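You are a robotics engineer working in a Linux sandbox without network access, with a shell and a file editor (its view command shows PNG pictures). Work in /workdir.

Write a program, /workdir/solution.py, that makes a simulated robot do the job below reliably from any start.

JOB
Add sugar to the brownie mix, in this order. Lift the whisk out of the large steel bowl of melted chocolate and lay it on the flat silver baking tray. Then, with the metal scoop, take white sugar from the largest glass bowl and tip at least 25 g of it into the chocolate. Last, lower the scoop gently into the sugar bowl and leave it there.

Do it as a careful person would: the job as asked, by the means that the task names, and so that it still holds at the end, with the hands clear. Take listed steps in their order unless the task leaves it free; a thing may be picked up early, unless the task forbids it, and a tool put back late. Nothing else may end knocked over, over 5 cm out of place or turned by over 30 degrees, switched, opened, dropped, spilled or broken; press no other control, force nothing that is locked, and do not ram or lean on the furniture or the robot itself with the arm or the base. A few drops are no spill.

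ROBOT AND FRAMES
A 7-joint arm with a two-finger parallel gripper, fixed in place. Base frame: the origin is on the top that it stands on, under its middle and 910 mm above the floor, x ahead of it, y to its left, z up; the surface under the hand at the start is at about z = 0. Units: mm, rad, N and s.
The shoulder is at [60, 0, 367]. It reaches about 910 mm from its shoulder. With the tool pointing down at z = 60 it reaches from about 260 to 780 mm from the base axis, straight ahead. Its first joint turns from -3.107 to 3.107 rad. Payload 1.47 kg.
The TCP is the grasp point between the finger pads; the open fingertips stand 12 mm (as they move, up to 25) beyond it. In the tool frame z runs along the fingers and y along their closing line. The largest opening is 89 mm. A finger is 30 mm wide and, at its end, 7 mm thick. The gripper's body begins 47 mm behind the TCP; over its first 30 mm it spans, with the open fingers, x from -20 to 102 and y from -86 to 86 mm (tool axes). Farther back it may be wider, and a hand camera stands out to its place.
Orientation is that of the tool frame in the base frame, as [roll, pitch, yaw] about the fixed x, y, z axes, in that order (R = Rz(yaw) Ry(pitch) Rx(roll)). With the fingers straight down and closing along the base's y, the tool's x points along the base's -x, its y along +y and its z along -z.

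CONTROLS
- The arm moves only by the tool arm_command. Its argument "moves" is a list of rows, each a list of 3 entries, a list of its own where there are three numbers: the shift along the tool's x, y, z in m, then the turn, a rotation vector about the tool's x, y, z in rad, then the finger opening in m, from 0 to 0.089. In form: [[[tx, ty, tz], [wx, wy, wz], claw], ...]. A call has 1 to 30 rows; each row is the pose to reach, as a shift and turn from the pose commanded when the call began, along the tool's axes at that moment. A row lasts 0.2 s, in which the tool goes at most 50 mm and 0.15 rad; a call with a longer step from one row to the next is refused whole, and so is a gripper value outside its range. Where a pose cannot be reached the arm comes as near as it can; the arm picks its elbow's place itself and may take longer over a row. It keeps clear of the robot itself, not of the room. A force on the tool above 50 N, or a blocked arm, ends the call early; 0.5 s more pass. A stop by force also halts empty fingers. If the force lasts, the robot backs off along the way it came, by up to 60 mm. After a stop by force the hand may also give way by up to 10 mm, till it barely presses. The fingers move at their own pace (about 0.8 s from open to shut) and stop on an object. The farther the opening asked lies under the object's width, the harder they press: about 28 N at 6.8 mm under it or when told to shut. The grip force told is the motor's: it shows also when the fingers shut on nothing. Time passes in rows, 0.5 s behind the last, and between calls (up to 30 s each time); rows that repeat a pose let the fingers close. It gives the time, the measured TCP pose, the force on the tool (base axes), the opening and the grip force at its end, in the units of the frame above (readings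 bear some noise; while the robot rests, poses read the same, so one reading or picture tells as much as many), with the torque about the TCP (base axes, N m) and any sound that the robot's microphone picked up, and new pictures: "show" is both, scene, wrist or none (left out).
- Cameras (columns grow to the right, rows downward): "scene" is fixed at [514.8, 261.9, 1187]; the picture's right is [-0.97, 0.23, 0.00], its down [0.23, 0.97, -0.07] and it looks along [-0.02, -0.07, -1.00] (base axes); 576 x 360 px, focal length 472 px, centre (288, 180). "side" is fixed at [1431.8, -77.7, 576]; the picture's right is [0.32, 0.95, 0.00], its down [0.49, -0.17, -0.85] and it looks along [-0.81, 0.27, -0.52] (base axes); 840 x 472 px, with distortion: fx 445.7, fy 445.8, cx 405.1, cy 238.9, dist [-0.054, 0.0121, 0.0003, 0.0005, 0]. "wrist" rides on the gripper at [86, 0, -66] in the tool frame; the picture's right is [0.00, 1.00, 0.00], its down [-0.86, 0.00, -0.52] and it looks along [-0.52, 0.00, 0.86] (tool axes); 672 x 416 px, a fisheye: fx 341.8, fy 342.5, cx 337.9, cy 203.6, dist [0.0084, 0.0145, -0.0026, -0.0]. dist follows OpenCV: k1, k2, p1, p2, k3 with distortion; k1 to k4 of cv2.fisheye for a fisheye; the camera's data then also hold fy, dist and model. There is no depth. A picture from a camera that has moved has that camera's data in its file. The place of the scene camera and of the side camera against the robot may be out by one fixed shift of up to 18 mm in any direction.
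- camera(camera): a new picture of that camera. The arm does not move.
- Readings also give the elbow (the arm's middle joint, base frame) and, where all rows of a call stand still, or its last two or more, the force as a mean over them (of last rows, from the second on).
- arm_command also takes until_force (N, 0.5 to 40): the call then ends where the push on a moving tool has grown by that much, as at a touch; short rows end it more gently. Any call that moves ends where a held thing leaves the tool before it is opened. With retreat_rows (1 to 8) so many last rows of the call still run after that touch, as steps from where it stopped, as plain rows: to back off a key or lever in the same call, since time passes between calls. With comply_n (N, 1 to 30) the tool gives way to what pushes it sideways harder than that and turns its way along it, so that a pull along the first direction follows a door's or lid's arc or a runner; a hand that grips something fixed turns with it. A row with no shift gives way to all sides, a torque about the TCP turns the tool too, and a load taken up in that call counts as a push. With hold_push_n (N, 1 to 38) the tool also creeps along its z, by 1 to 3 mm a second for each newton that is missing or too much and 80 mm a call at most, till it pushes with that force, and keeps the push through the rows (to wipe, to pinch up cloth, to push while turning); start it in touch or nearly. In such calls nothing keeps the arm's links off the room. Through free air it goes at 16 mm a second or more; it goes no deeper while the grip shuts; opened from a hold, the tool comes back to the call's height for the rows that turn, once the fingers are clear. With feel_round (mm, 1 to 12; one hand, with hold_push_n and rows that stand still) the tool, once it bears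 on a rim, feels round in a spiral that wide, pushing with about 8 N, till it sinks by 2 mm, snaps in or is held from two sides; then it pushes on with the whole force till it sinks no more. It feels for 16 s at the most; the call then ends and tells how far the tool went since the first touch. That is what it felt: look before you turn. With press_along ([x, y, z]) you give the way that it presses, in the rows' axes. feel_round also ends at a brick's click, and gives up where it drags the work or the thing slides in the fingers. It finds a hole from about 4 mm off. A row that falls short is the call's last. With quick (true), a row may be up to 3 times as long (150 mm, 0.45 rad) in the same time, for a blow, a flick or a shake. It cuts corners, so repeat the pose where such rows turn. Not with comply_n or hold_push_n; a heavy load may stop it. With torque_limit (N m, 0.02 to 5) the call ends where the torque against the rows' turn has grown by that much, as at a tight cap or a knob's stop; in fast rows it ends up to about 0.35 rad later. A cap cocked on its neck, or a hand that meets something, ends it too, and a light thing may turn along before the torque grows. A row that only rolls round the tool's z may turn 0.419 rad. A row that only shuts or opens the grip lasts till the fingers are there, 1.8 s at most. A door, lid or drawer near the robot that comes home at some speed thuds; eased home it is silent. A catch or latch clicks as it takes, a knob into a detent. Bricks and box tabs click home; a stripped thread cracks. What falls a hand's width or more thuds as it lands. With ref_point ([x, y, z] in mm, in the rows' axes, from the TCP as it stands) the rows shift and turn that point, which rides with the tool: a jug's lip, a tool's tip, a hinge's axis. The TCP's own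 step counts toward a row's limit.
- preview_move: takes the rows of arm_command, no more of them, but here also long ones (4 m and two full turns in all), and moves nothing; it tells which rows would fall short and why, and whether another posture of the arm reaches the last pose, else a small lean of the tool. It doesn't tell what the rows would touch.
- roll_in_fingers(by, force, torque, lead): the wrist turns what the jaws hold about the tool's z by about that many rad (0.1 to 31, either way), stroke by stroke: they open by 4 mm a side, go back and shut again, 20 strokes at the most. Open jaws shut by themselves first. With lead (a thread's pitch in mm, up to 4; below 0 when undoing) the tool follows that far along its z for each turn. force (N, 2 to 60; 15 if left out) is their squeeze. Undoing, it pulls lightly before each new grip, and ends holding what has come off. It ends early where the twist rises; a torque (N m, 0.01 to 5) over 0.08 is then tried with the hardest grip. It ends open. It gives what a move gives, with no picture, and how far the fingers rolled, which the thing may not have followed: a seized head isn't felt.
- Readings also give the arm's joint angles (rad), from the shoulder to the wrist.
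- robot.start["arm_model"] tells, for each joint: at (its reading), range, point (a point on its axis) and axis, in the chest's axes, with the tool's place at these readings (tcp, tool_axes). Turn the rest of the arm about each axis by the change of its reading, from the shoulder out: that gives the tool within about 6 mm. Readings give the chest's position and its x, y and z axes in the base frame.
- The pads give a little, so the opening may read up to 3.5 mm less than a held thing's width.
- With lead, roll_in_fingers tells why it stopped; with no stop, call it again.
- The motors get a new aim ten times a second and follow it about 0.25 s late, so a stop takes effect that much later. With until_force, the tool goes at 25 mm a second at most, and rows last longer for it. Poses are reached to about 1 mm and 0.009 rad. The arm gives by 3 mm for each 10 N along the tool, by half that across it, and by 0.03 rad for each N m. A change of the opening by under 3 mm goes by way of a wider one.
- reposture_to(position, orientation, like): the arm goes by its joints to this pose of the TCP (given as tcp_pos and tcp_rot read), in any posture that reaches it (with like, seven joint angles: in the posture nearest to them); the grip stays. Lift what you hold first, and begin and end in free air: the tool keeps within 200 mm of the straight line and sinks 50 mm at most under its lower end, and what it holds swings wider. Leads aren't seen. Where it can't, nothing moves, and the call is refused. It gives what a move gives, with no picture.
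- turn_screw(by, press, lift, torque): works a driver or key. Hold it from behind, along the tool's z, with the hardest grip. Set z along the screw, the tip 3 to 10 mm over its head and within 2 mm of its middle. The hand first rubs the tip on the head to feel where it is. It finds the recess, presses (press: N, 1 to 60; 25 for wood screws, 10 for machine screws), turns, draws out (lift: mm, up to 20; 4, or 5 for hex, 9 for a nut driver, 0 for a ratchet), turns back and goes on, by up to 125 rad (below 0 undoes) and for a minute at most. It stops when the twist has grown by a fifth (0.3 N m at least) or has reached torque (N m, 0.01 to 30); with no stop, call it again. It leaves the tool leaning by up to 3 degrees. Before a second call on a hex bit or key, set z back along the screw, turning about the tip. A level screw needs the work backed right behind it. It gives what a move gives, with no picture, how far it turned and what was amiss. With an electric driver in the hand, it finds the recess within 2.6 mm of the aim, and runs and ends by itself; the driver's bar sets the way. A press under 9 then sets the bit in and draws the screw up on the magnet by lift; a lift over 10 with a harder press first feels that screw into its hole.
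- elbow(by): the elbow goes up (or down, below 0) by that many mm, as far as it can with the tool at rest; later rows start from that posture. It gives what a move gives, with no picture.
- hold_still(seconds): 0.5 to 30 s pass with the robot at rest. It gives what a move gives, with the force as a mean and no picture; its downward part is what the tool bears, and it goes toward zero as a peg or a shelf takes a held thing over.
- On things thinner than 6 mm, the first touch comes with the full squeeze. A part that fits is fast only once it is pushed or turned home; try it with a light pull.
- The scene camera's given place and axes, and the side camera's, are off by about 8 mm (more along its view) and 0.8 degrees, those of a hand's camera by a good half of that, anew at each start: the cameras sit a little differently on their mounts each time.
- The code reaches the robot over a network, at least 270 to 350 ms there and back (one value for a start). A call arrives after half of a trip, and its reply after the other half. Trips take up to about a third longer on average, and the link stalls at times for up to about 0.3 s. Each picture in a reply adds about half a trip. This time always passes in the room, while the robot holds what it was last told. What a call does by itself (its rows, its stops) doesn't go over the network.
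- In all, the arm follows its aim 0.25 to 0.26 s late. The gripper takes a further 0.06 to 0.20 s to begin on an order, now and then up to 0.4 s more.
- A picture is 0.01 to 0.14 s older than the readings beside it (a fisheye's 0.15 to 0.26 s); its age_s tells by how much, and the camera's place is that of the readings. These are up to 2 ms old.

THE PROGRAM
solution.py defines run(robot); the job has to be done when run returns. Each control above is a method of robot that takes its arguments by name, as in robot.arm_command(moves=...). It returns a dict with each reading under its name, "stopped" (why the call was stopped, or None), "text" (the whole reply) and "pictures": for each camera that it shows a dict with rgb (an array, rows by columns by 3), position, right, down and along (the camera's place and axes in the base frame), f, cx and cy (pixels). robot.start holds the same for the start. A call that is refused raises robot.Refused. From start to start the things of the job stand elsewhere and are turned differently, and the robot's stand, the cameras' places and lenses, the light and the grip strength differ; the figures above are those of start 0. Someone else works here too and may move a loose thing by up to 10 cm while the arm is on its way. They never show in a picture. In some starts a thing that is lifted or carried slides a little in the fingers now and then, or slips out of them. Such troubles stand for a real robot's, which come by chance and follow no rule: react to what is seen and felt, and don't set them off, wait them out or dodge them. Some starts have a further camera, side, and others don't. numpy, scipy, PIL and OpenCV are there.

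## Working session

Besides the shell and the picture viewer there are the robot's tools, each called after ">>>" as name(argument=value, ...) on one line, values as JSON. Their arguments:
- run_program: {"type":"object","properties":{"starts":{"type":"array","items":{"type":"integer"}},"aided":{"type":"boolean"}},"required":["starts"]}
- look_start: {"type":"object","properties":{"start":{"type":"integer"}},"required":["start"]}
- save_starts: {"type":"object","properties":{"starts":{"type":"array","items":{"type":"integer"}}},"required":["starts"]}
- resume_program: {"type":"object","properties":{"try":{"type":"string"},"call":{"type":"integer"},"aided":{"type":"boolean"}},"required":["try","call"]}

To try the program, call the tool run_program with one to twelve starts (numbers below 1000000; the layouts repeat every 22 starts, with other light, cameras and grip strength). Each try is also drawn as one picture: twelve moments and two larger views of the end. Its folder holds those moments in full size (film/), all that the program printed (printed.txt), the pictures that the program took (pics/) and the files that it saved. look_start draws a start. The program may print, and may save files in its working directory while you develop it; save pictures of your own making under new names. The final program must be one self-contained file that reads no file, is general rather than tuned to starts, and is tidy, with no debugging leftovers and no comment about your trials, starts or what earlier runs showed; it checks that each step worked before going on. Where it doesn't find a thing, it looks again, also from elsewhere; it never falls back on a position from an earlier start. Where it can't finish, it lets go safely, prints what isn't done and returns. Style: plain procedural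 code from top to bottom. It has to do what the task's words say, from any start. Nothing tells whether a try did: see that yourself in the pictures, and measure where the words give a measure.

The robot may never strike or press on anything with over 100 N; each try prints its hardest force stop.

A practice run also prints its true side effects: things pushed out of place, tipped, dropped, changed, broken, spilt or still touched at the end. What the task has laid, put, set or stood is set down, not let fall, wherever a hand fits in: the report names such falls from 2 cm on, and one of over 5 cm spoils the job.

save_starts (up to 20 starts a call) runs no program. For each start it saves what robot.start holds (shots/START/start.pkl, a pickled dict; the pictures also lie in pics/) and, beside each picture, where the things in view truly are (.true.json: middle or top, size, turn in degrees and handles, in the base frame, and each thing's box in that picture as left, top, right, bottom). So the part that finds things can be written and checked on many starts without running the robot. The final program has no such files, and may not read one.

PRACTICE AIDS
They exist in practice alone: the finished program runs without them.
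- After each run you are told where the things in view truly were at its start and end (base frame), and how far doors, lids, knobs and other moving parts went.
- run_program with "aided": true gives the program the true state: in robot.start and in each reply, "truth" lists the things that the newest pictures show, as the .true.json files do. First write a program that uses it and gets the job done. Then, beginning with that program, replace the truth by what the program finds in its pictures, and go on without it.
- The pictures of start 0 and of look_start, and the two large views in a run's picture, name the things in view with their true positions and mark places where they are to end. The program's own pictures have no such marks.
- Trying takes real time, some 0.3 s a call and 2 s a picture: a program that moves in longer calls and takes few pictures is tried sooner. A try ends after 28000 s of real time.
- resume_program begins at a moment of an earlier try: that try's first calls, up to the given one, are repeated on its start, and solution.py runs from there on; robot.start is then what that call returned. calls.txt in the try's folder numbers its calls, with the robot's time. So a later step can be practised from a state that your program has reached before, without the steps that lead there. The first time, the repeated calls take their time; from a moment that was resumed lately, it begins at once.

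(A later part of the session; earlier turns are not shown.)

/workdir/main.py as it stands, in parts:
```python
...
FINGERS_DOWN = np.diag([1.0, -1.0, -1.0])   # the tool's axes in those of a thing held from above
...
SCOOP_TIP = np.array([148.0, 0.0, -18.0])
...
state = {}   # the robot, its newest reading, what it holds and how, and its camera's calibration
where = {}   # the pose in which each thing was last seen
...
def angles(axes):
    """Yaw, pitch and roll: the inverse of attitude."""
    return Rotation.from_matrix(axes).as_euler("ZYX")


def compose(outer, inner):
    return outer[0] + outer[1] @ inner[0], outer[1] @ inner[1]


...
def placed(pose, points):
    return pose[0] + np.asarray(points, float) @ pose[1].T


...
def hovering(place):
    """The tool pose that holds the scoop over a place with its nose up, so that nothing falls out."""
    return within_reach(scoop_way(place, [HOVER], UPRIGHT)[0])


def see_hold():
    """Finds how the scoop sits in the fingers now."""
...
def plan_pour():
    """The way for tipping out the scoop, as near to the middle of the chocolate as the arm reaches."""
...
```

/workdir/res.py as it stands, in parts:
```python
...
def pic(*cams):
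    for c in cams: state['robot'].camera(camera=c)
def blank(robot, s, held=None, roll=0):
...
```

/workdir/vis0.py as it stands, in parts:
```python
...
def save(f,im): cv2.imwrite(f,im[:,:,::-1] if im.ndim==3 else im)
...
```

>>> run_program(starts=[200,201,300,301,302,303,304,400,401,402,403,404], aided=true)

```text
start 200: the program ran to its end; ended at 109 s after 48 calls; force stops 0; side effects: cocoa bowl broken; spilled 57 ml or g; something was spilt; picture: runs/059_start200/film.png
truly, at the start (base frame, mm): steel balloon whisk middle [643.0, 279.0, 90.0], turned 140.0 degrees; baking sheet top [797.0, 30.0, 4.0], turned 0.0 degrees; flour scoop middle [432.0, -20.0, 21.0], turned 5.0 degrees; large glass bowl of sugar middle [297.0, 230.0, 53.0], turned 0.0 degrees; large steel mixing bowl middle [592.0, 333.0, 53.0], turned 0.0 degrees; sugar bowl top [297.0, 230.0, 5.0], turned 0.0 degrees
truly, at the end (base frame, mm): steel balloon whisk middle [797.0, 29.0, 29.0], turned 26.0 degrees; baking sheet top [797.0, 30.0, 4.0], turned 0.0 degrees; flour scoop middle [432.0, -20.0, 21.0], turned 5.0 degrees; large glass bowl of sugar middle [297.0, 230.0, 53.0], turned 0.0 degrees; large steel mixing bowl middle [592.0, 333.0, 53.0], turned 0.0 degrees; sugar bowl top [297.0, 230.0, 5.0], turned 0.0 degrees
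truly, parts that move: right bench cupboard door turns from 0 (shut) to 108 (open) degrees: 0 at the start, 0 to 0 on the way, 0 at the end; stand mixer speed dial turns from 0 (shut) to 120 (open) degrees: 0 at the start, 0 to 0 on the way, 0 at the end; stand mixer head turns from 0 (shut) to 50 (open) degrees: -0 at the start, -0 to -0 on the way, -0 at the end
variant 2 True 0 g pick 92 lay_ 265

start 201: the program ran to its end; ended at 120 s after 51 calls; force stops 0; side effects: cocoa bowl broken; spilled 57 ml or g; something was spilt; picture: runs/059_start201/film.png
truly, at the start (base frame, mm): steel balloon whisk middle [702.0, 279.0, 90.0], turned 140.0 degrees; baking sheet top [855.0, 30.0, 4.0], turned 0.0 degrees; flour scoop middle [396.0, 7.0, 21.0], turned 159.0 degrees; large glass bowl of sugar middle [355.0, 230.0, 53.0], turned 0.0 degrees; large steel mixing bowl middle [651.0, 333.0, 53.0], turned 0.0 degrees; sugar bowl top [355.0, 230.0, 5.0], turned 0.0 degrees
truly, at the end (base frame, mm): steel balloon whisk middle [852.0, 31.0, 29.0], turned 26.0 degrees; baking sheet top [855.0, 30.0, 4.0], turned 0.0 degrees; flour scoop middle [396.0, 7.0, 21.0], turned 159.0 degrees; large glass bowl of sugar middle [355.0, 230.0, 53.0], turned 0.0 degrees; large steel mixing bowl middle [651.0, 333.0, 53.0], turned 0.0 degrees; sugar bowl top [355.0, 230.0, 5.0], turned 0.0 degrees
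truly, parts that move: right bench cupboard door turns from 0 (shut) to 108 (open) degrees: 0 at the start, 0 to 0 on the way, 0 at the end; stand mixer speed dial turns from 0 (shut) to 120 (open) degrees: 0 at the start, 0 to 0 on the way, 0 at the end; stand mixer head turns from 0 (shut) to 50 (open) degrees: -0 at the start, -0 to -0 on the way, -0 at the end
variant 2 True 0 g pick 145 lay_ 315

start 300: the program ran to its end; ended at 275 s after 110 calls; force stops 0; side effects: cocoa bowl broken; spilled 57 ml or g; something was spilt; picture: runs/059_start300/film.png
truly, at the start (base frame, mm): steel balloon whisk middle [648.0, 279.0, 90.0], turned 140.0 degrees; baking sheet top [802.0, 30.0, 4.0], turned 0.0 degrees; flour scoop middle [331.0, -36.0, 21.0], turned -52.0 degrees; large glass bowl of sugar middle [272.0, 243.0, 53.0], turned -93.0 degrees; large steel mixing bowl middle [597.0, 333.0, 53.0], turned 0.0 degrees; sugar bowl top [272.0, 243.0, 5.0], turned -93.0 degrees
truly, at the end (base frame, mm): steel balloon whisk middle [807.0, 32.0, 29.0], turned 25.0 degrees; baking sheet top [802.0, 30.0, 4.0], turned 0.0 degrees; flour scoop middle [248.0, 273.0, 77.0], turned 139.0 degrees; large glass bowl of sugar middle [272.0, 243.0, 53.0], turned -93.0 degrees; large steel mixing bowl middle [597.0, 333.0, 53.0], turned 0.0 degrees; sugar bowl top [272.0, 243.0, 5.0], turned -93.0 degrees
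truly, parts that move: right bench cupboard door turns from 0 (shut) to 108 (open) degrees: 0 at the start, 0 to 0 on the way, 0 at the end; top left bench unit drawer slides from 0 (shut) to 475 (open) mm: 0 at the start, 0 to 0 on the way, 0 at the end; left bench cupboard door turns from 0 (shut) to 108 (open) degrees: 0 at the start, 0 to 0 on the way, 0 at the end; stand mixer beater turns from 0 (shut) to 180 (open) degrees: 0 at the start, 0 to 0 on the way, 0 at the end; stand mixer head turns from 0 (shut) to 50 (open) degrees: -0 at the start, -0 to -0 on the way, -0 at the end; stand mixer speed dial turns from 0 (shut) to 120 (open) degrees: 0 at the start, 0 to 0 on the way, 0 at the end
variant 3 True 75 g pick 118 lay_ 326 pick 396 fill 650 pour 971 leav 1049

start 301: the program ran to its end; ended at 272 s after 109 calls; force stops 0; side effects: cocoa bowl broken; spilled 57 ml or g; something was spilt; picture: runs/059_start301/film.png
truly, at the start (base frame, mm): steel balloon whisk middle [696.0, 245.0, 90.0], turned 140.0 degrees; baking sheet top [845.0, -66.0, 4.0], turned 2.0 degrees; flour scoop middle [373.0, 3.0, 21.0], turned -179.0 degrees; large glass bowl of sugar middle [329.0, 269.0, 53.0], turned 177.0 degrees; large steel mixing bowl middle [645.0, 299.0, 53.0], turned 0.0 degrees; sugar bowl top [329.0, 269.0, 5.0], turned 177.0 degrees
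truly, at the end (base frame, mm): steel balloon whisk middle [839.0, -68.0, 29.0], turned 28.0 degrees; baking sheet top [845.0, -66.0, 4.0], turned 2.0 degrees; flour scoop middle [303.0, 298.0, 79.0], turned 134.0 degrees; large glass bowl of sugar middle [329.0, 269.0, 53.0], turned 177.0 degrees; large steel mixing bowl middle [645.0, 299.0, 53.0], turned 0.0 degrees; sugar bowl top [329.0, 269.0, 5.0], turned 177.0 degrees
truly, parts that move: right bench cupboard door turns from 0 (shut) to 108 (open) degrees: 0 at the start, 0 to 0 on the way, 0 at the end; top left bench unit drawer slides from 0 (shut) to 475 (open) mm: 0 at the start, 0 to 0 on the way, 0 at the end; second left bench unit drawer slides from 0 (shut) to 475 (open) mm: 0 at the start, 0 to 0 on the way, 0 at the end; stand mixer beater turns from 0 (shut) to 180 (open) degrees: 0 at the start, 0 to 0 on the way, 0 at the end; stand mixer speed dial turns from 0 (shut) to 120 (open) degrees: 0 at the start, 0 to 0 on the way, 0 at the end; stand mixer head turns from 0 (shut) to 50 (open) degrees: -0 at the start, -0 to -0 on the way, -0 at the end
variant 3 True 63 g pick 101 lay_ 284 pick 354 fill 592 pour 837 leav 933

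start 302: the program ran to its end; ended at 280 s after 110 calls; force stops 0; side effects: cocoa bowl broken; spilled 57 ml or g; something was spilt; picture: runs/059_start302/film.png
truly, at the start (base frame, mm): steel balloon whisk middle [705.0, 229.0, 90.0], turned 140.0 degrees; baking sheet top [858.0, -20.0, 4.0], turned 0.0 degrees; flour scoop middle [500.0, -9.0, 21.0], turned 179.0 degrees; large glass bowl of sugar middle [328.0, 263.0, 53.0], turned -169.0 degrees; large steel mixing bowl middle [654.0, 283.0, 53.0], turned 0.0 degrees; sugar bowl top [328.0, 263.0, 5.0], turned -169.0 degrees
truly, at the end (base frame, mm): steel balloon whisk middle [861.0, -21.0, 29.0], turned 26.0 degrees; baking sheet top [858.0, -20.0, 4.0], turned 0.0 degrees; flour scoop middle [304.0, 291.0, 77.0], turned 133.0 degrees; large glass bowl of sugar middle [328.0, 263.0, 53.0], turned -169.0 degrees; large steel mixing bowl middle [654.0, 283.0, 53.0], turned 0.0 degrees; sugar bowl top [328.0, 263.0, 5.0], turned -169.0 degrees
truly, parts that move: right bench cupboard door turns from 0 (shut) to 108 (open) degrees: 0 at the start, 0 to 0 on the way, 0 at the end; top left bench unit drawer slides from 0 (shut) to 475 (open) mm: 0 at the start, 0 to 0 on the way, 0 at the end; left bench cupboard door turns from 0 (shut) to 108 (open) degrees: 0 at the start, 0 to 0 on the way, 0 at the end; stand mixer beater turns from 0 (shut) to 180 (open) degrees: 0 at the start, 0 to 0 on the way, 0 at the end; stand mixer speed dial turns from 0 (shut) to 120 (open) degrees: 0 at the start, 0 to 0 on the way, 0 at the end; stand mixer head turns from 0 (shut) to 50 (open) degrees: -0 at the start, -0 to -0 on the way, -0 at the end
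variant 3 True 54 g pick 130 lay_ 368 pick 434 fill 667 pour 929 leav 1008

start 303: the program ran to its end; ended at 282 s after 111 calls; force stops 0; side effects: cocoa bowl broken; spilled 57 ml or g; something was spilt; picture: runs/059_start303/film.png
truly, at the start (base frame, mm): steel balloon whisk middle [729.0, 279.0, 90.0], turned 140.0 degrees; baking sheet top [883.0, 30.0, 4.0], turned 0.0 degrees; flour scoop middle [434.0, -14.0, 21.0], turned -39.0 degrees; large glass bowl of sugar middle [272.0, 302.0, 53.0], turned -96.0 degrees; large steel mixing bowl middle [678.0, 333.0, 53.0], turned 0.0 degrees; sugar bowl top [272.0, 302.0, 5.0], turned -96.0 degrees
truly, at the end (base frame, mm): steel balloon whisk middle [873.0, 27.0, 29.0], turned 26.0 degrees; baking sheet top [883.0, 30.0, 4.0], turned 0.0 degrees; flour scoop middle [244.0, 327.0, 78.0], turned 146.0 degrees; large glass bowl of sugar middle [272.0, 302.0, 53.0], turned -96.0 degrees; large steel mixing bowl middle [678.0, 333.0, 53.0], turned 0.0 degrees; sugar bowl top [272.0, 302.0, 5.0], turned -96.0 degrees
truly, parts that move: right bench cupboard door turns from 0 (shut) to 108 (open) degrees: 0 at the start, 0 to 0 on the way, 0 at the end; left bench cupboard door turns from 0 (shut) to 108 (open) degrees: 0 at the start, 0 to 0 on the way, 0 at the end; stand mixer beater turns from 0 (shut) to 180 (open) degrees: 0 at the start, 0 to 0 on the way, 0 at the end; stand mixer head turns from 0 (shut) to 50 (open) degrees: -0 at the start, -0 to -0 on the way, -0 at the end; stand mixer speed dial turns from 0 (shut) to 120 (open) degrees: 0 at the start, 0 to 0 on the way, 0 at the end; top left bench unit drawer slides from 0 (shut) to 475 (open) mm: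 0 at the start, 0 to 0 on the way, 0 at the end; kitchen scale tare button slides from 0 (shut) to 2 (open) mm: -0 at the start, -0 to -0 on the way, -0 at the end
variant 3 True 62 g pick 91 lay_ 331 pick 406 fill 651 pour 999 leav 1083

start 304: the program ran to its end; ended at 320 s after 127 calls; force stops 0; side effects: cocoa bowl broken; spilled 57 ml or g; something was spilt; picture: runs/059_start304/film.png
truly, at the start (base frame, mm): steel balloon whisk middle [729.0, 279.0, 90.0], turned 140.0 degrees; baking sheet top [882.0, 30.0, 4.0], turned 0.0 degrees; flour scoop middle [413.0, 6.0, 21.0], turned -17.0 degrees; large glass bowl of sugar middle [297.0, 315.0, 53.0], turned -104.0 degrees; large steel mixing bowl middle [678.0, 333.0, 53.0], turned 0.0 degrees; sugar bowl top [297.0, 315.0, 5.0], turned -104.0 degrees; stand mixer speed dial middle [-47.0, 690.0, 288.0], turned to 0.0 degrees (shut 0.0, open 120.0); stand mixer head middle [-120.0, 616.0, 286.0], turned to -0.0 degrees (shut 0.0, open 50.0); stand mixer beater middle [-120.0, 535.0, 131.0], turned to 0.0 degrees (shut 0.0, open 180.0); glass bowl of flour middle [212.0, 620.0, 43.0], turned 0.0 degrees; mixer bowl middle [-102.0, 535.0, 116.0], turned 0.0 degrees; stand mixer plug middle [65.0, 788.0, 180.0], turned 0.0 degrees
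truly, at the end (base frame, mm): steel balloon whisk middle [883.0, 27.0, 29.0], turned 25.0 degrees; baking sheet top [882.0, 30.0, 4.0], turned 0.0 degrees; flour scoop middle [268.0, 339.0, 77.0], turned 143.0 degrees; large glass bowl of sugar middle [297.0, 315.0, 53.0], turned -104.0 degrees; large steel mixing bowl middle [678.0, 333.0, 53.0], turned 0.0 degrees; sugar bowl top [297.0, 315.0, 5.0], turned -104.0 degrees
truly, parts that move: stand mixer speed dial turns from 0 (shut) to 120 (open) degrees: 0 at the start, 0 to 0 on the way, 0 at the end; stand mixer head turns from 0 (shut) to 50 (open) degrees: -0 at the start, -0 to -0 on the way, -0 at the end; stand mixer beater turns from 0 (shut) to 180 (open) degrees: 0 at the start, 0 to 0 on the way, 0 at the end; right bench cupboard door turns from 0 (shut) to 108 (open) degrees: 0 at the start, 0 to 0 on the way, 0 at the end; left bench cupboard door turns from 0 (shut) to 108 (open) degrees: 0 at the start, 0 to 0 on the way, 0 at the end; top left bench unit drawer slides from 0 (shut) to 475 (open) mm: 0 at the start, 0 to 0 on the way, 0 at the end; kitchen scale tare button slides from 0 (shut) to 2 (open) mm: -0 at the start, -0 to -0 on the way, -0 at the end
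Trouble: the scoop is no longer where it was
variant 3 True 58 g pick 129 lay_ 287 pick 348 pick 412 fill 650 pour 920 leav 1005

start 400: the program ran to its end; ended at 313 s after 127 calls; force stops 0; side effects: cocoa bowl broken; spilled 57 ml or g; something was spilt; picture: runs/059_start400/film.png
truly, at the start (base frame, mm): steel balloon whisk middle [696.0, 251.0, 90.0], turned 140.0 degrees; baking sheet top [850.0, 2.0, 4.0], turned 0.0 degrees; flour scoop middle [428.0, -21.0, 21.0], turned 0.0 degrees; large glass bowl of sugar middle [288.0, 235.0, 53.0], turned 84.0 degrees; large steel mixing bowl middle [645.0, 305.0, 53.0], turned 0.0 degrees; sugar bowl top [288.0, 235.0, 5.0], turned 84.0 degrees
truly, at the end (base frame, mm): steel balloon whisk middle [850.0, 3.0, 29.0], turned 26.0 degrees; baking sheet top [850.0, 2.0, 4.0], turned 0.0 degrees; flour scoop middle [266.0, 263.0, 78.0], turned 136.0 degrees; large glass bowl of sugar middle [288.0, 235.0, 53.0], turned 84.0 degrees; large steel mixing bowl middle [646.0, 305.0, 53.0], turned 0.0 degrees; sugar bowl top [288.0, 235.0, 5.0], turned 84.0 degrees
truly, parts that move: right bench cupboard door turns from 0 (shut) to 108 (open) degrees: 0 at the start, 0 to 0 on the way, 0 at the end; left bench cupboard door turns from 0 (shut) to 108 (open) degrees: 0 at the start, 0 to 0 on the way, 0 at the end; top left bench unit drawer slides from 0 (shut) to 475 (open) mm: 0 at the start, 0 to 0 on the way, 0 at the end; stand mixer beater turns from 0 (shut) to 180 (open) degrees: 0 at the start, 0 to 0 on the way, 0 at the end; stand mixer speed dial turns from 0 (shut) to 120 (open) degrees: 0 at the start, 0 to 0 on the way, 0 at the end
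Trouble: the scoop is no longer where it was
variant 4 True 67 g pick 130 lay_ 413 pick 467 pick 536 fill 798 pour 976 leav 1051

start 401: the program ran to its end; ended at 278 s after 110 calls; force stops 0; side effects: cocoa bowl broken; spilled 57 ml or g; something was spilt; picture: runs/059_start401/film.png
truly, at the start (base frame, mm): steel balloon whisk middle [696.0, 230.0, 90.0], turned 140.0 degrees; baking sheet top [850.0, -19.0, 4.0], turned 0.0 degrees; flour scoop middle [400.0, -2.0, 21.0], turned -1.0 degrees; large glass bowl of sugar middle [284.0, 262.0, 53.0], turned 65.0 degrees; large steel mixing bowl middle [645.0, 284.0, 53.0], turned 0.0 degrees; sugar bowl top [284.0, 262.0, 5.0], turned 65.0 degrees; small glass bowl of cocoa middle [375.0, 586.0, 28.0], turned 0.0 degrees
truly, at the end (base frame, mm): steel balloon whisk middle [857.0, -37.0, 28.0], turned 23.0 degrees; baking sheet top [850.0, -19.0, 4.0], turned 0.0 degrees; flour scoop middle [257.0, 289.0, 78.0], turned 140.0 degrees; large glass bowl of sugar middle [284.0, 262.0, 53.0], turned 65.0 degrees; large steel mixing bowl middle [645.0, 284.0, 53.0], turned 0.0 degrees; sugar bowl top [284.0, 262.0, 5.0], turned 65.0 degrees
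truly, parts that move: right bench cupboard door turns from 0 (shut) to 108 (open) degrees: 0 at the start, 0 to 0 on the way, 0 at the end; left bench cupboard door turns from 0 (shut) to 108 (open) degrees: 0 at the start, 0 to 0 on the way, 0 at the end; top left bench unit drawer slides from 0 (shut) to 475 (open) mm: 0 at the start, 0 to 0 on the way, 0 at the end; stand mixer beater turns from 0 (shut) to 180 (open) degrees: 0 at the start, 0 to 0 on the way, 0 at the end; stand mixer head turns from 0 (shut) to 50 (open) degrees: -0 at the start, -0 to -0 on the way, -0 at the end; stand mixer speed dial turns from 0 (shut) to 120 (open) degrees: 0 at the start, 0 to 0 on the way, 0 at the end
variant 4 True 57 g pick 121 lay_ 320 pick 397 fill 627 pour 890 leav 978

start 402: the program crashed; ended at 257 s after 103 calls; force stops 0; side effects: cocoa bowl was pushed out of place; picture: runs/059_start402/film.png
truly, at the start (base frame, mm): steel balloon whisk middle [696.0, 302.0, 90.0], turned 140.0 degrees; baking sheet top [850.0, 53.0, 4.0], turned 0.0 degrees; flour scoop middle [449.0, 62.0, 21.0], turned 27.0 degrees; large glass bowl of sugar middle [292.0, 325.0, 53.0], turned 8.0 degrees; large steel mixing bowl middle [645.0, 356.0, 53.0], turned 0.0 degrees; sugar bowl top [292.0, 325.0, 5.0], turned 8.0 degrees
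truly, at the end (base frame, mm): steel balloon whisk middle [851.0, 42.0, 28.0], turned 23.0 degrees; baking sheet top [850.0, 53.0, 4.0], turned 0.0 degrees; flour scoop middle [265.0, 351.0, 78.0], turned 145.0 degrees; large glass bowl of sugar middle [292.0, 325.0, 53.0], turned 8.0 degrees; large steel mixing bowl middle [645.0, 356.0, 53.0], turned 0.0 degrees; sugar bowl top [292.0, 325.0, 5.0], turned 8.0 degrees; small glass bowl of cocoa middle [352.0, 611.0, 28.0], turned -1.0 degrees; glass bowl of flour middle [180.0, 643.0, 43.0], turned 0.0 degrees; egg middle [560.0, 631.0, 39.0], turned -1.0 degrees; egg middle [560.0, 690.0, 39.0], turned 0.0 degrees; white egg tray middle [590.0, 660.0, 11.0], turned 0.0 degrees; egg middle [620.0, 631.0, 39.0], turned 1.0 degrees; egg middle [620.0, 691.0, 39.0], turned -1.0 degrees; stand mixer plug middle [65.0, 788.0, 180.0], turned 0.0 degrees; stand mixer cord middle [32.0, 777.0, 43.0]; stand mixer speed dial middle [-47.0, 690.0, 288.0], turned to 0.0 degrees (shut 0.0, open 120.0)
truly, parts that move: right bench cupboard door turns from 0 (shut) to 108 (open) degrees: 0 at the start, 0 to 0 on the way, 0 at the end; stand mixer beater turns from 0 (shut) to 180 (open) degrees: 0 at the start, 0 to 0 on the way, 0 at the end; stand mixer speed dial turns from 0 (shut) to 120 (open) degrees: 0 at the start, 0 to 0 on the way, 0 at the end; stand mixer head turns from 0 (shut) to 50 (open) degrees: -0 at the start, -0 to -0 on the way, -0 at the end; top left bench unit drawer slides from 0 (shut) to 475 (open) mm: 0 at the start, 0 to 0 on the way, 0 at the end; kitchen scale tare button slides from 0 (shut) to 2 (open) mm: -0 at the start, -0 to -0 on the way, -0 at the end
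variant 4 True 78 g pick 127 lay_ 236 pick 305 fill 538 pour 853 leav 937
Traceback (most recent call last):
  File "solution.py", line 1114, in run
    offset(robot)
    ~~~~~~^^^^^^^
  File "solution.py", line 1093, in offset
    move([(grip + 250 * UP, axes)], step=20)
    ~~~~^^^^^^^^^^^^^^^^^^^^^^^^^^^^^^^^^^^^
  File "solution.py", line 474, in move
    raise RuntimeError(f"the arm fell short ({state['reading']['stopped'] or 'out of reach'})")
RuntimeError: the arm fell short (stopped in row 9: the held thing left the tool; the commanded pose is now the measured one)

start 403: the program ran to its end; ended at 274 s after 110 calls; force stops 0; side effects: cocoa bowl broken; spilled 57 ml or g; something was spilt; picture: runs/059_start403/film.png
truly, at the start (base frame, mm): steel balloon whisk middle [721.0, 279.0, 90.0], turned 140.0 degrees; baking sheet top [874.0, 30.0, 4.0], turned 0.0 degrees; flour scoop middle [500.0, -50.0, 21.0], turned 179.0 degrees; large glass bowl of sugar middle [353.0, 220.0, 53.0], turned 176.0 degrees; large steel mixing bowl middle [670.0, 333.0, 53.0], turned 0.0 degrees; sugar bowl top [353.0, 220.0, 5.0], turned 176.0 degrees
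truly, at the end (base frame, mm): steel balloon whisk middle [873.0, 18.0, 28.0], turned 23.0 degrees; baking sheet top [874.0, 30.0, 4.0], turned 0.0 degrees; flour scoop middle [331.0, 252.0, 79.0], turned 126.0 degrees; large glass bowl of sugar middle [353.0, 220.0, 53.0], turned 176.0 degrees; large steel mixing bowl middle [670.0, 333.0, 53.0], turned 0.0 degrees; sugar bowl top [353.0, 220.0, 5.0], turned 176.0 degrees
truly, parts that move: right bench cupboard door turns from 0 (shut) to 108 (open) degrees: 0 at the start, 0 to 0 on the way, 0 at the end; top left bench unit drawer slides from 0 (shut) to 475 (open) mm: 0 at the start, 0 to 0 on the way, 0 at the end; left bench cupboard door turns from 0 (shut) to 108 (open) degrees: 0 at the start, 0 to 0 on the way, 0 at the end; stand mixer beater turns from 0 (shut) to 180 (open) degrees: 0 at the start, 0 to 0 on the way, 0 at the end; stand mixer speed dial turns from 0 (shut) to 120 (open) degrees: 0 at the start, 0 to 0 on the way, 0 at the end; stand mixer head turns from 0 (shut) to 50 (open) degrees: -0 at the start, -0 to -0 on the way, -0 at the end
variant 4 True 68 g pick 118 lay_ 327 pick 402 fill 637 pour 969 leav 1051

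start 404: the program ran to its end; ended at 277 s after 110 calls; force stops 0; side effects: cocoa bowl broken; spilled 57 ml or g; something was spilt; picture: runs/059_start404/film.png
truly, at the start (base frame, mm): steel balloon whisk middle [734.0, 229.0, 90.0], turned 140.0 degrees; baking sheet top [888.0, -20.0, 4.0], turned 0.0 degrees; flour scoop middle [435.0, -99.0, 21.0], turned -158.0 degrees; large glass bowl of sugar middle [320.0, 206.0, 53.0], turned 21.0 degrees; large steel mixing bowl middle [683.0, 283.0, 53.0], turned 0.0 degrees; sugar bowl top [320.0, 206.0, 5.0], turned 21.0 degrees
truly, at the end (base frame, mm): steel balloon whisk middle [880.0, -22.0, 29.0], turned 26.0 degrees; baking sheet top [888.0, -20.0, 4.0], turned 0.0 degrees; flour scoop middle [298.0, 237.0, 77.0], turned 128.0 degrees; large glass bowl of sugar middle [320.0, 206.0, 53.0], turned 21.0 degrees; large steel mixing bowl middle [683.0, 283.0, 53.0], turned 0.0 degrees; sugar bowl top [320.0, 206.0, 5.0], turned 21.0 degrees
truly, parts that move: right bench cupboard door turns from 0 (shut) to 108 (open) degrees: 0 at the start, 0 to 0 on the way, 0 at the end; top left bench unit drawer slides from 0 (shut) to 475 (open) mm: 0 at the start, 0 to 0 on the way, 0 at the end; left bench cupboard door turns from 0 (shut) to 108 (open) degrees: 0 at the start, 0 to 0 on the way, 0 at the end; stand mixer beater turns from 0 (shut) to 180 (open) degrees: 0 at the start, 0 to 0 on the way, 0 at the end; stand mixer speed dial turns from 0 (shut) to 120 (open) degrees: 0 at the start, 0 to 0 on the way, 0 at the end
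variant 4 True 68 g pick 95 lay_ 313 pick 383 fill 627 pour 1004 leav 1087
```

```bash
cd /workdir; cat > solution.py <<'EOF'
def run(robot):
    r = robot.hold_still(seconds=0.5)
    print(r['tcp_pos'], r['tcp_rot'])
EOF
```

```text
(no output)
```

>>> resume_program(try="057_start129", call=72)

```text
start 129: the program ran to its end; ended at 185 s after 1 calls; force stops 0; side effects: spilled 54 ml or g; scoop is still touched; something was spilt; picture: runs/060_start129/film.png
truly, at the start (base frame, mm): steel balloon whisk middle [704.0, 279.0, 90.0], turned 140.0 degrees; baking sheet top [858.0, 30.0, 4.0], turned 0.0 degrees; flour scoop middle [495.0, 28.0, 21.0], turned 31.0 degrees; large glass bowl of sugar middle [307.0, 304.0, 53.0], turned -67.0 degrees; large steel mixing bowl middle [653.0, 333.0, 53.0], turned 0.0 degrees; sugar bowl top [307.0, 304.0, 5.0], turned -67.0 degrees; stand mixer head middle [-70.0, 616.0, 286.0], turned to -0.0 degrees (shut 0.0, open 50.0); stand mixer speed dial middle [3.0, 690.0, 288.0], turned to 0.0 degrees (shut 0.0, open 120.0); glass bowl of flour middle [188.0, 620.0, 43.0], turned 0.0 degrees; stand mixer beater middle [-70.0, 535.0, 131.0], turned to 0.0 degrees (shut 0.0, open 180.0); mixer bowl middle [-52.0, 535.0, 116.0], turned 0.0 degrees; stand mixer plug middle [115.0, 788.0, 180.0], turned 0.0 degrees
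truly, at the end (base frame, mm): steel balloon whisk middle [855.0, 18.0, 28.0], turned 23.0 degrees; baking sheet top [858.0, 30.0, 4.0], turned 0.0 degrees; flour scoop middle [641.0, 358.0, 163.0], turned 120.0 degrees; large glass bowl of sugar middle [307.0, 304.0, 53.0], turned -67.0 degrees; large steel mixing bowl middle [653.0, 333.0, 53.0], turned 0.0 degrees; sugar bowl top [307.0, 304.0, 5.0], turned -67.0 degrees; egg middle [610.0, 631.0, 39.0], turned -1.0 degrees; egg middle [670.0, 631.0, 39.0], turned 1.0 degrees; white egg tray middle [640.0, 660.0, 11.0], turned 0.0 degrees; ramekin middle [773.0, 625.0, 23.0], turned 0.0 degrees; egg middle [610.0, 690.0, 39.0], turned 0.0 degrees; egg middle [670.0, 691.0, 39.0], turned -1.0 degrees; small glass bowl of cocoa middle [383.0, 635.0, 28.0], turned 0.0 degrees; lid middle [773.0, 745.0, 95.0], turned 8.0 degrees; spice jar middle [773.0, 745.0, 50.0], turned 8.0 degrees; glass bowl of chocolate chips middle [928.0, 655.0, 33.0], turned 0.0 degrees
truly, parts that move: stand mixer head turns from 0 (shut) to 50 (open) degrees: -0 at the start, -0 to -0 on the way, -0 at the end; stand mixer speed dial turns from 0 (shut) to 120 (open) degrees: 0 at the start, 0 to 0 on the way, 0 at the end; stand mixer beater turns from 0 (shut) to 180 (open) degrees: 0 at the start, 0 to 0 on the way, 0 at the end; left bench cupboard door turns from 0 (shut) to 108 (open) degrees: 0 at the start, 0 to 0 on the way, 0 at the end; kitchen scale tare button slides from 0 (shut) to 2 (open) mm: -0 at the start, -0 to -0 on the way, -0 at the end; top left bench unit drawer slides from 0 (shut) to 475 (open) mm: 0 at the start, 0 to 0 on the way, 0 at the end
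[619.8, 390.6, 159.9] [-3.066, -0.277, -1.07]
```

```bash
cd /workdir; cat > x19.py <<'EOF'
VERBOSE = False
def run(robot):
    blank(robot, 129, 'scoop'); see_hold(); see_hold()
    print(state['hold'][0], np.degrees(angles(FINGERS_DOWN @ state['hold'][1])))
    T = []
    def timed(f, *a, **k):
        t = time.time(); f(*a, **k); T.append('%.0f' % (time.time() - t))
    top, way = hovering(where["steel bowl"][0]), plan_pour()
    print([placed(compose(w, state['hold']), SCOOP_TIP) - where['steel bowl'][0] for w in way], np.degrees(angles(compose(way[0], state['hold'])[1])))
    timed(move, way[:2], step=12, turn=0.06)
    timed(move, way[2:], step=80, turn=0.35)
    timed(rest, 4)
    pic('side', 'wrist')
    timed(move, way[-2::-1] + [top], step=20, turn=0.1)
    timed(rest, 3)
    pic('side', 'wrist')
    print('real', *T)
EOF
cat main.py dbg.py res.py x19.py > solution.py
```

```text
(no output)
```

>>> resume_program(try="057_start129", call=72)

```text
start 129: the program ran to its end; ended at 210 s after 12 calls; force stops 0; side effects: scoop is still touched; picture: runs/061_start129/film.png
truly, at the start (base frame, mm): steel balloon whisk middle [704.0, 279.0, 90.0], turned 140.0 degrees; baking sheet top [858.0, 30.0, 4.0], turned 0.0 degrees; flour scoop middle [495.0, 28.0, 21.0], turned 31.0 degrees; large glass bowl of sugar middle [307.0, 304.0, 53.0], turned -67.0 degrees; large steel mixing bowl middle [653.0, 333.0, 53.0], turned 0.0 degrees; sugar bowl top [307.0, 304.0, 5.0], turned -67.0 degrees; stand mixer head middle [-70.0, 616.0, 286.0], turned to -0.0 degrees (shut 0.0, open 50.0); stand mixer speed dial middle [3.0, 690.0, 288.0], turned to 0.0 degrees (shut 0.0, open 120.0); glass bowl of flour middle [188.0, 620.0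, 43.0], turned 0.0 degrees; stand mixer beater middle [-70.0, 535.0, 131.0], turned to 0.0 degrees (shut 0.0, open 180.0); mixer bowl middle [-52.0, 535.0, 116.0], turned 0.0 degrees; stand mixer plug middle [115.0, 788.0, 180.0], turned 0.0 degrees
truly, at the end (base frame, mm): steel balloon whisk middle [855.0, 18.0, 28.0], turned 23.0 degrees; baking sheet top [858.0, 30.0, 4.0], turned 0.0 degrees; flour scoop middle [640.0, 355.0, 156.0], turned 119.0 degrees; large glass bowl of sugar middle [307.0, 304.0, 53.0], turned -67.0 degrees; large steel mixing bowl middle [653.0, 333.0, 53.0], turned 0.0 degrees; sugar bowl top [307.0, 304.0, 5.0], turned -67.0 degrees; egg middle [610.0, 631.0, 39.0], turned -1.0 degrees; egg middle [670.0, 631.0, 39.0], turned 1.0 degrees; white egg tray middle [640.0, 660.0, 11.0], turned 0.0 degrees; ramekin middle [773.0, 625.0, 23.0], turned 0.0 degrees; egg middle [610.0, 690.0, 39.0], turned 0.0 degrees; egg middle [670.0, 691.0, 39.0], turned -1.0 degrees; small glass bowl of cocoa middle [383.0, 635.0, 28.0], turned 0.0 degrees; lid middle [773.0, 745.0, 95.0], turned 8.0 degrees; spice jar middle [773.0, 745.0, 50.0], turned 8.0 degrees; glass bowl of chocolate chips middle [928.0, 655.0, 33.0], turned 0.0 degrees
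truly, parts that move: stand mixer head turns from 0 (shut) to 50 (open) degrees: -0 at the start, -0 to -0 on the way, -0 at the end; stand mixer speed dial turns from 0 (shut) to 120 (open) degrees: 0 at the start, 0 to 0 on the way, 0 at the end; stand mixer beater turns from 0 (shut) to 180 (open) degrees: 0 at the start, 0 to 0 on the way, 0 at the end
[ 2. -1. -5.] [ 1.  2. -5.]
[array([ 10., -17., 150.]), array([ -5.,   9., 140.]), array([-10.,  17., 130.]), array([-12.,  22., 125.]), array([-12.,  22., 125.]), array([-12.,  22., 130.]), array([-12.,  22., 140.])] [-61.   0.   5.]
real 13 153 82 15 8
```

```bash
cd /workdir; cp main.py solution.py; cmp solution.py runs/057_start124/solution.py && echo same; python - <<'EOF'
from PIL import Image
import numpy as np
ims=[]
for s in range(124,136):
    im=Image.open(f'runs/057_start{s}/film/'+sorted(__import__('os').listdir(f'runs/057_start{s}/film'))[-1]).convert('RGB').resize((480,300))
    ims.append(np.array(im))
Image.fromarray(np.vstack([np.hstack(ims[i:i+3]) for i in range(0,12,3)])).save('o25.png')
EOF
```

```text
same
```

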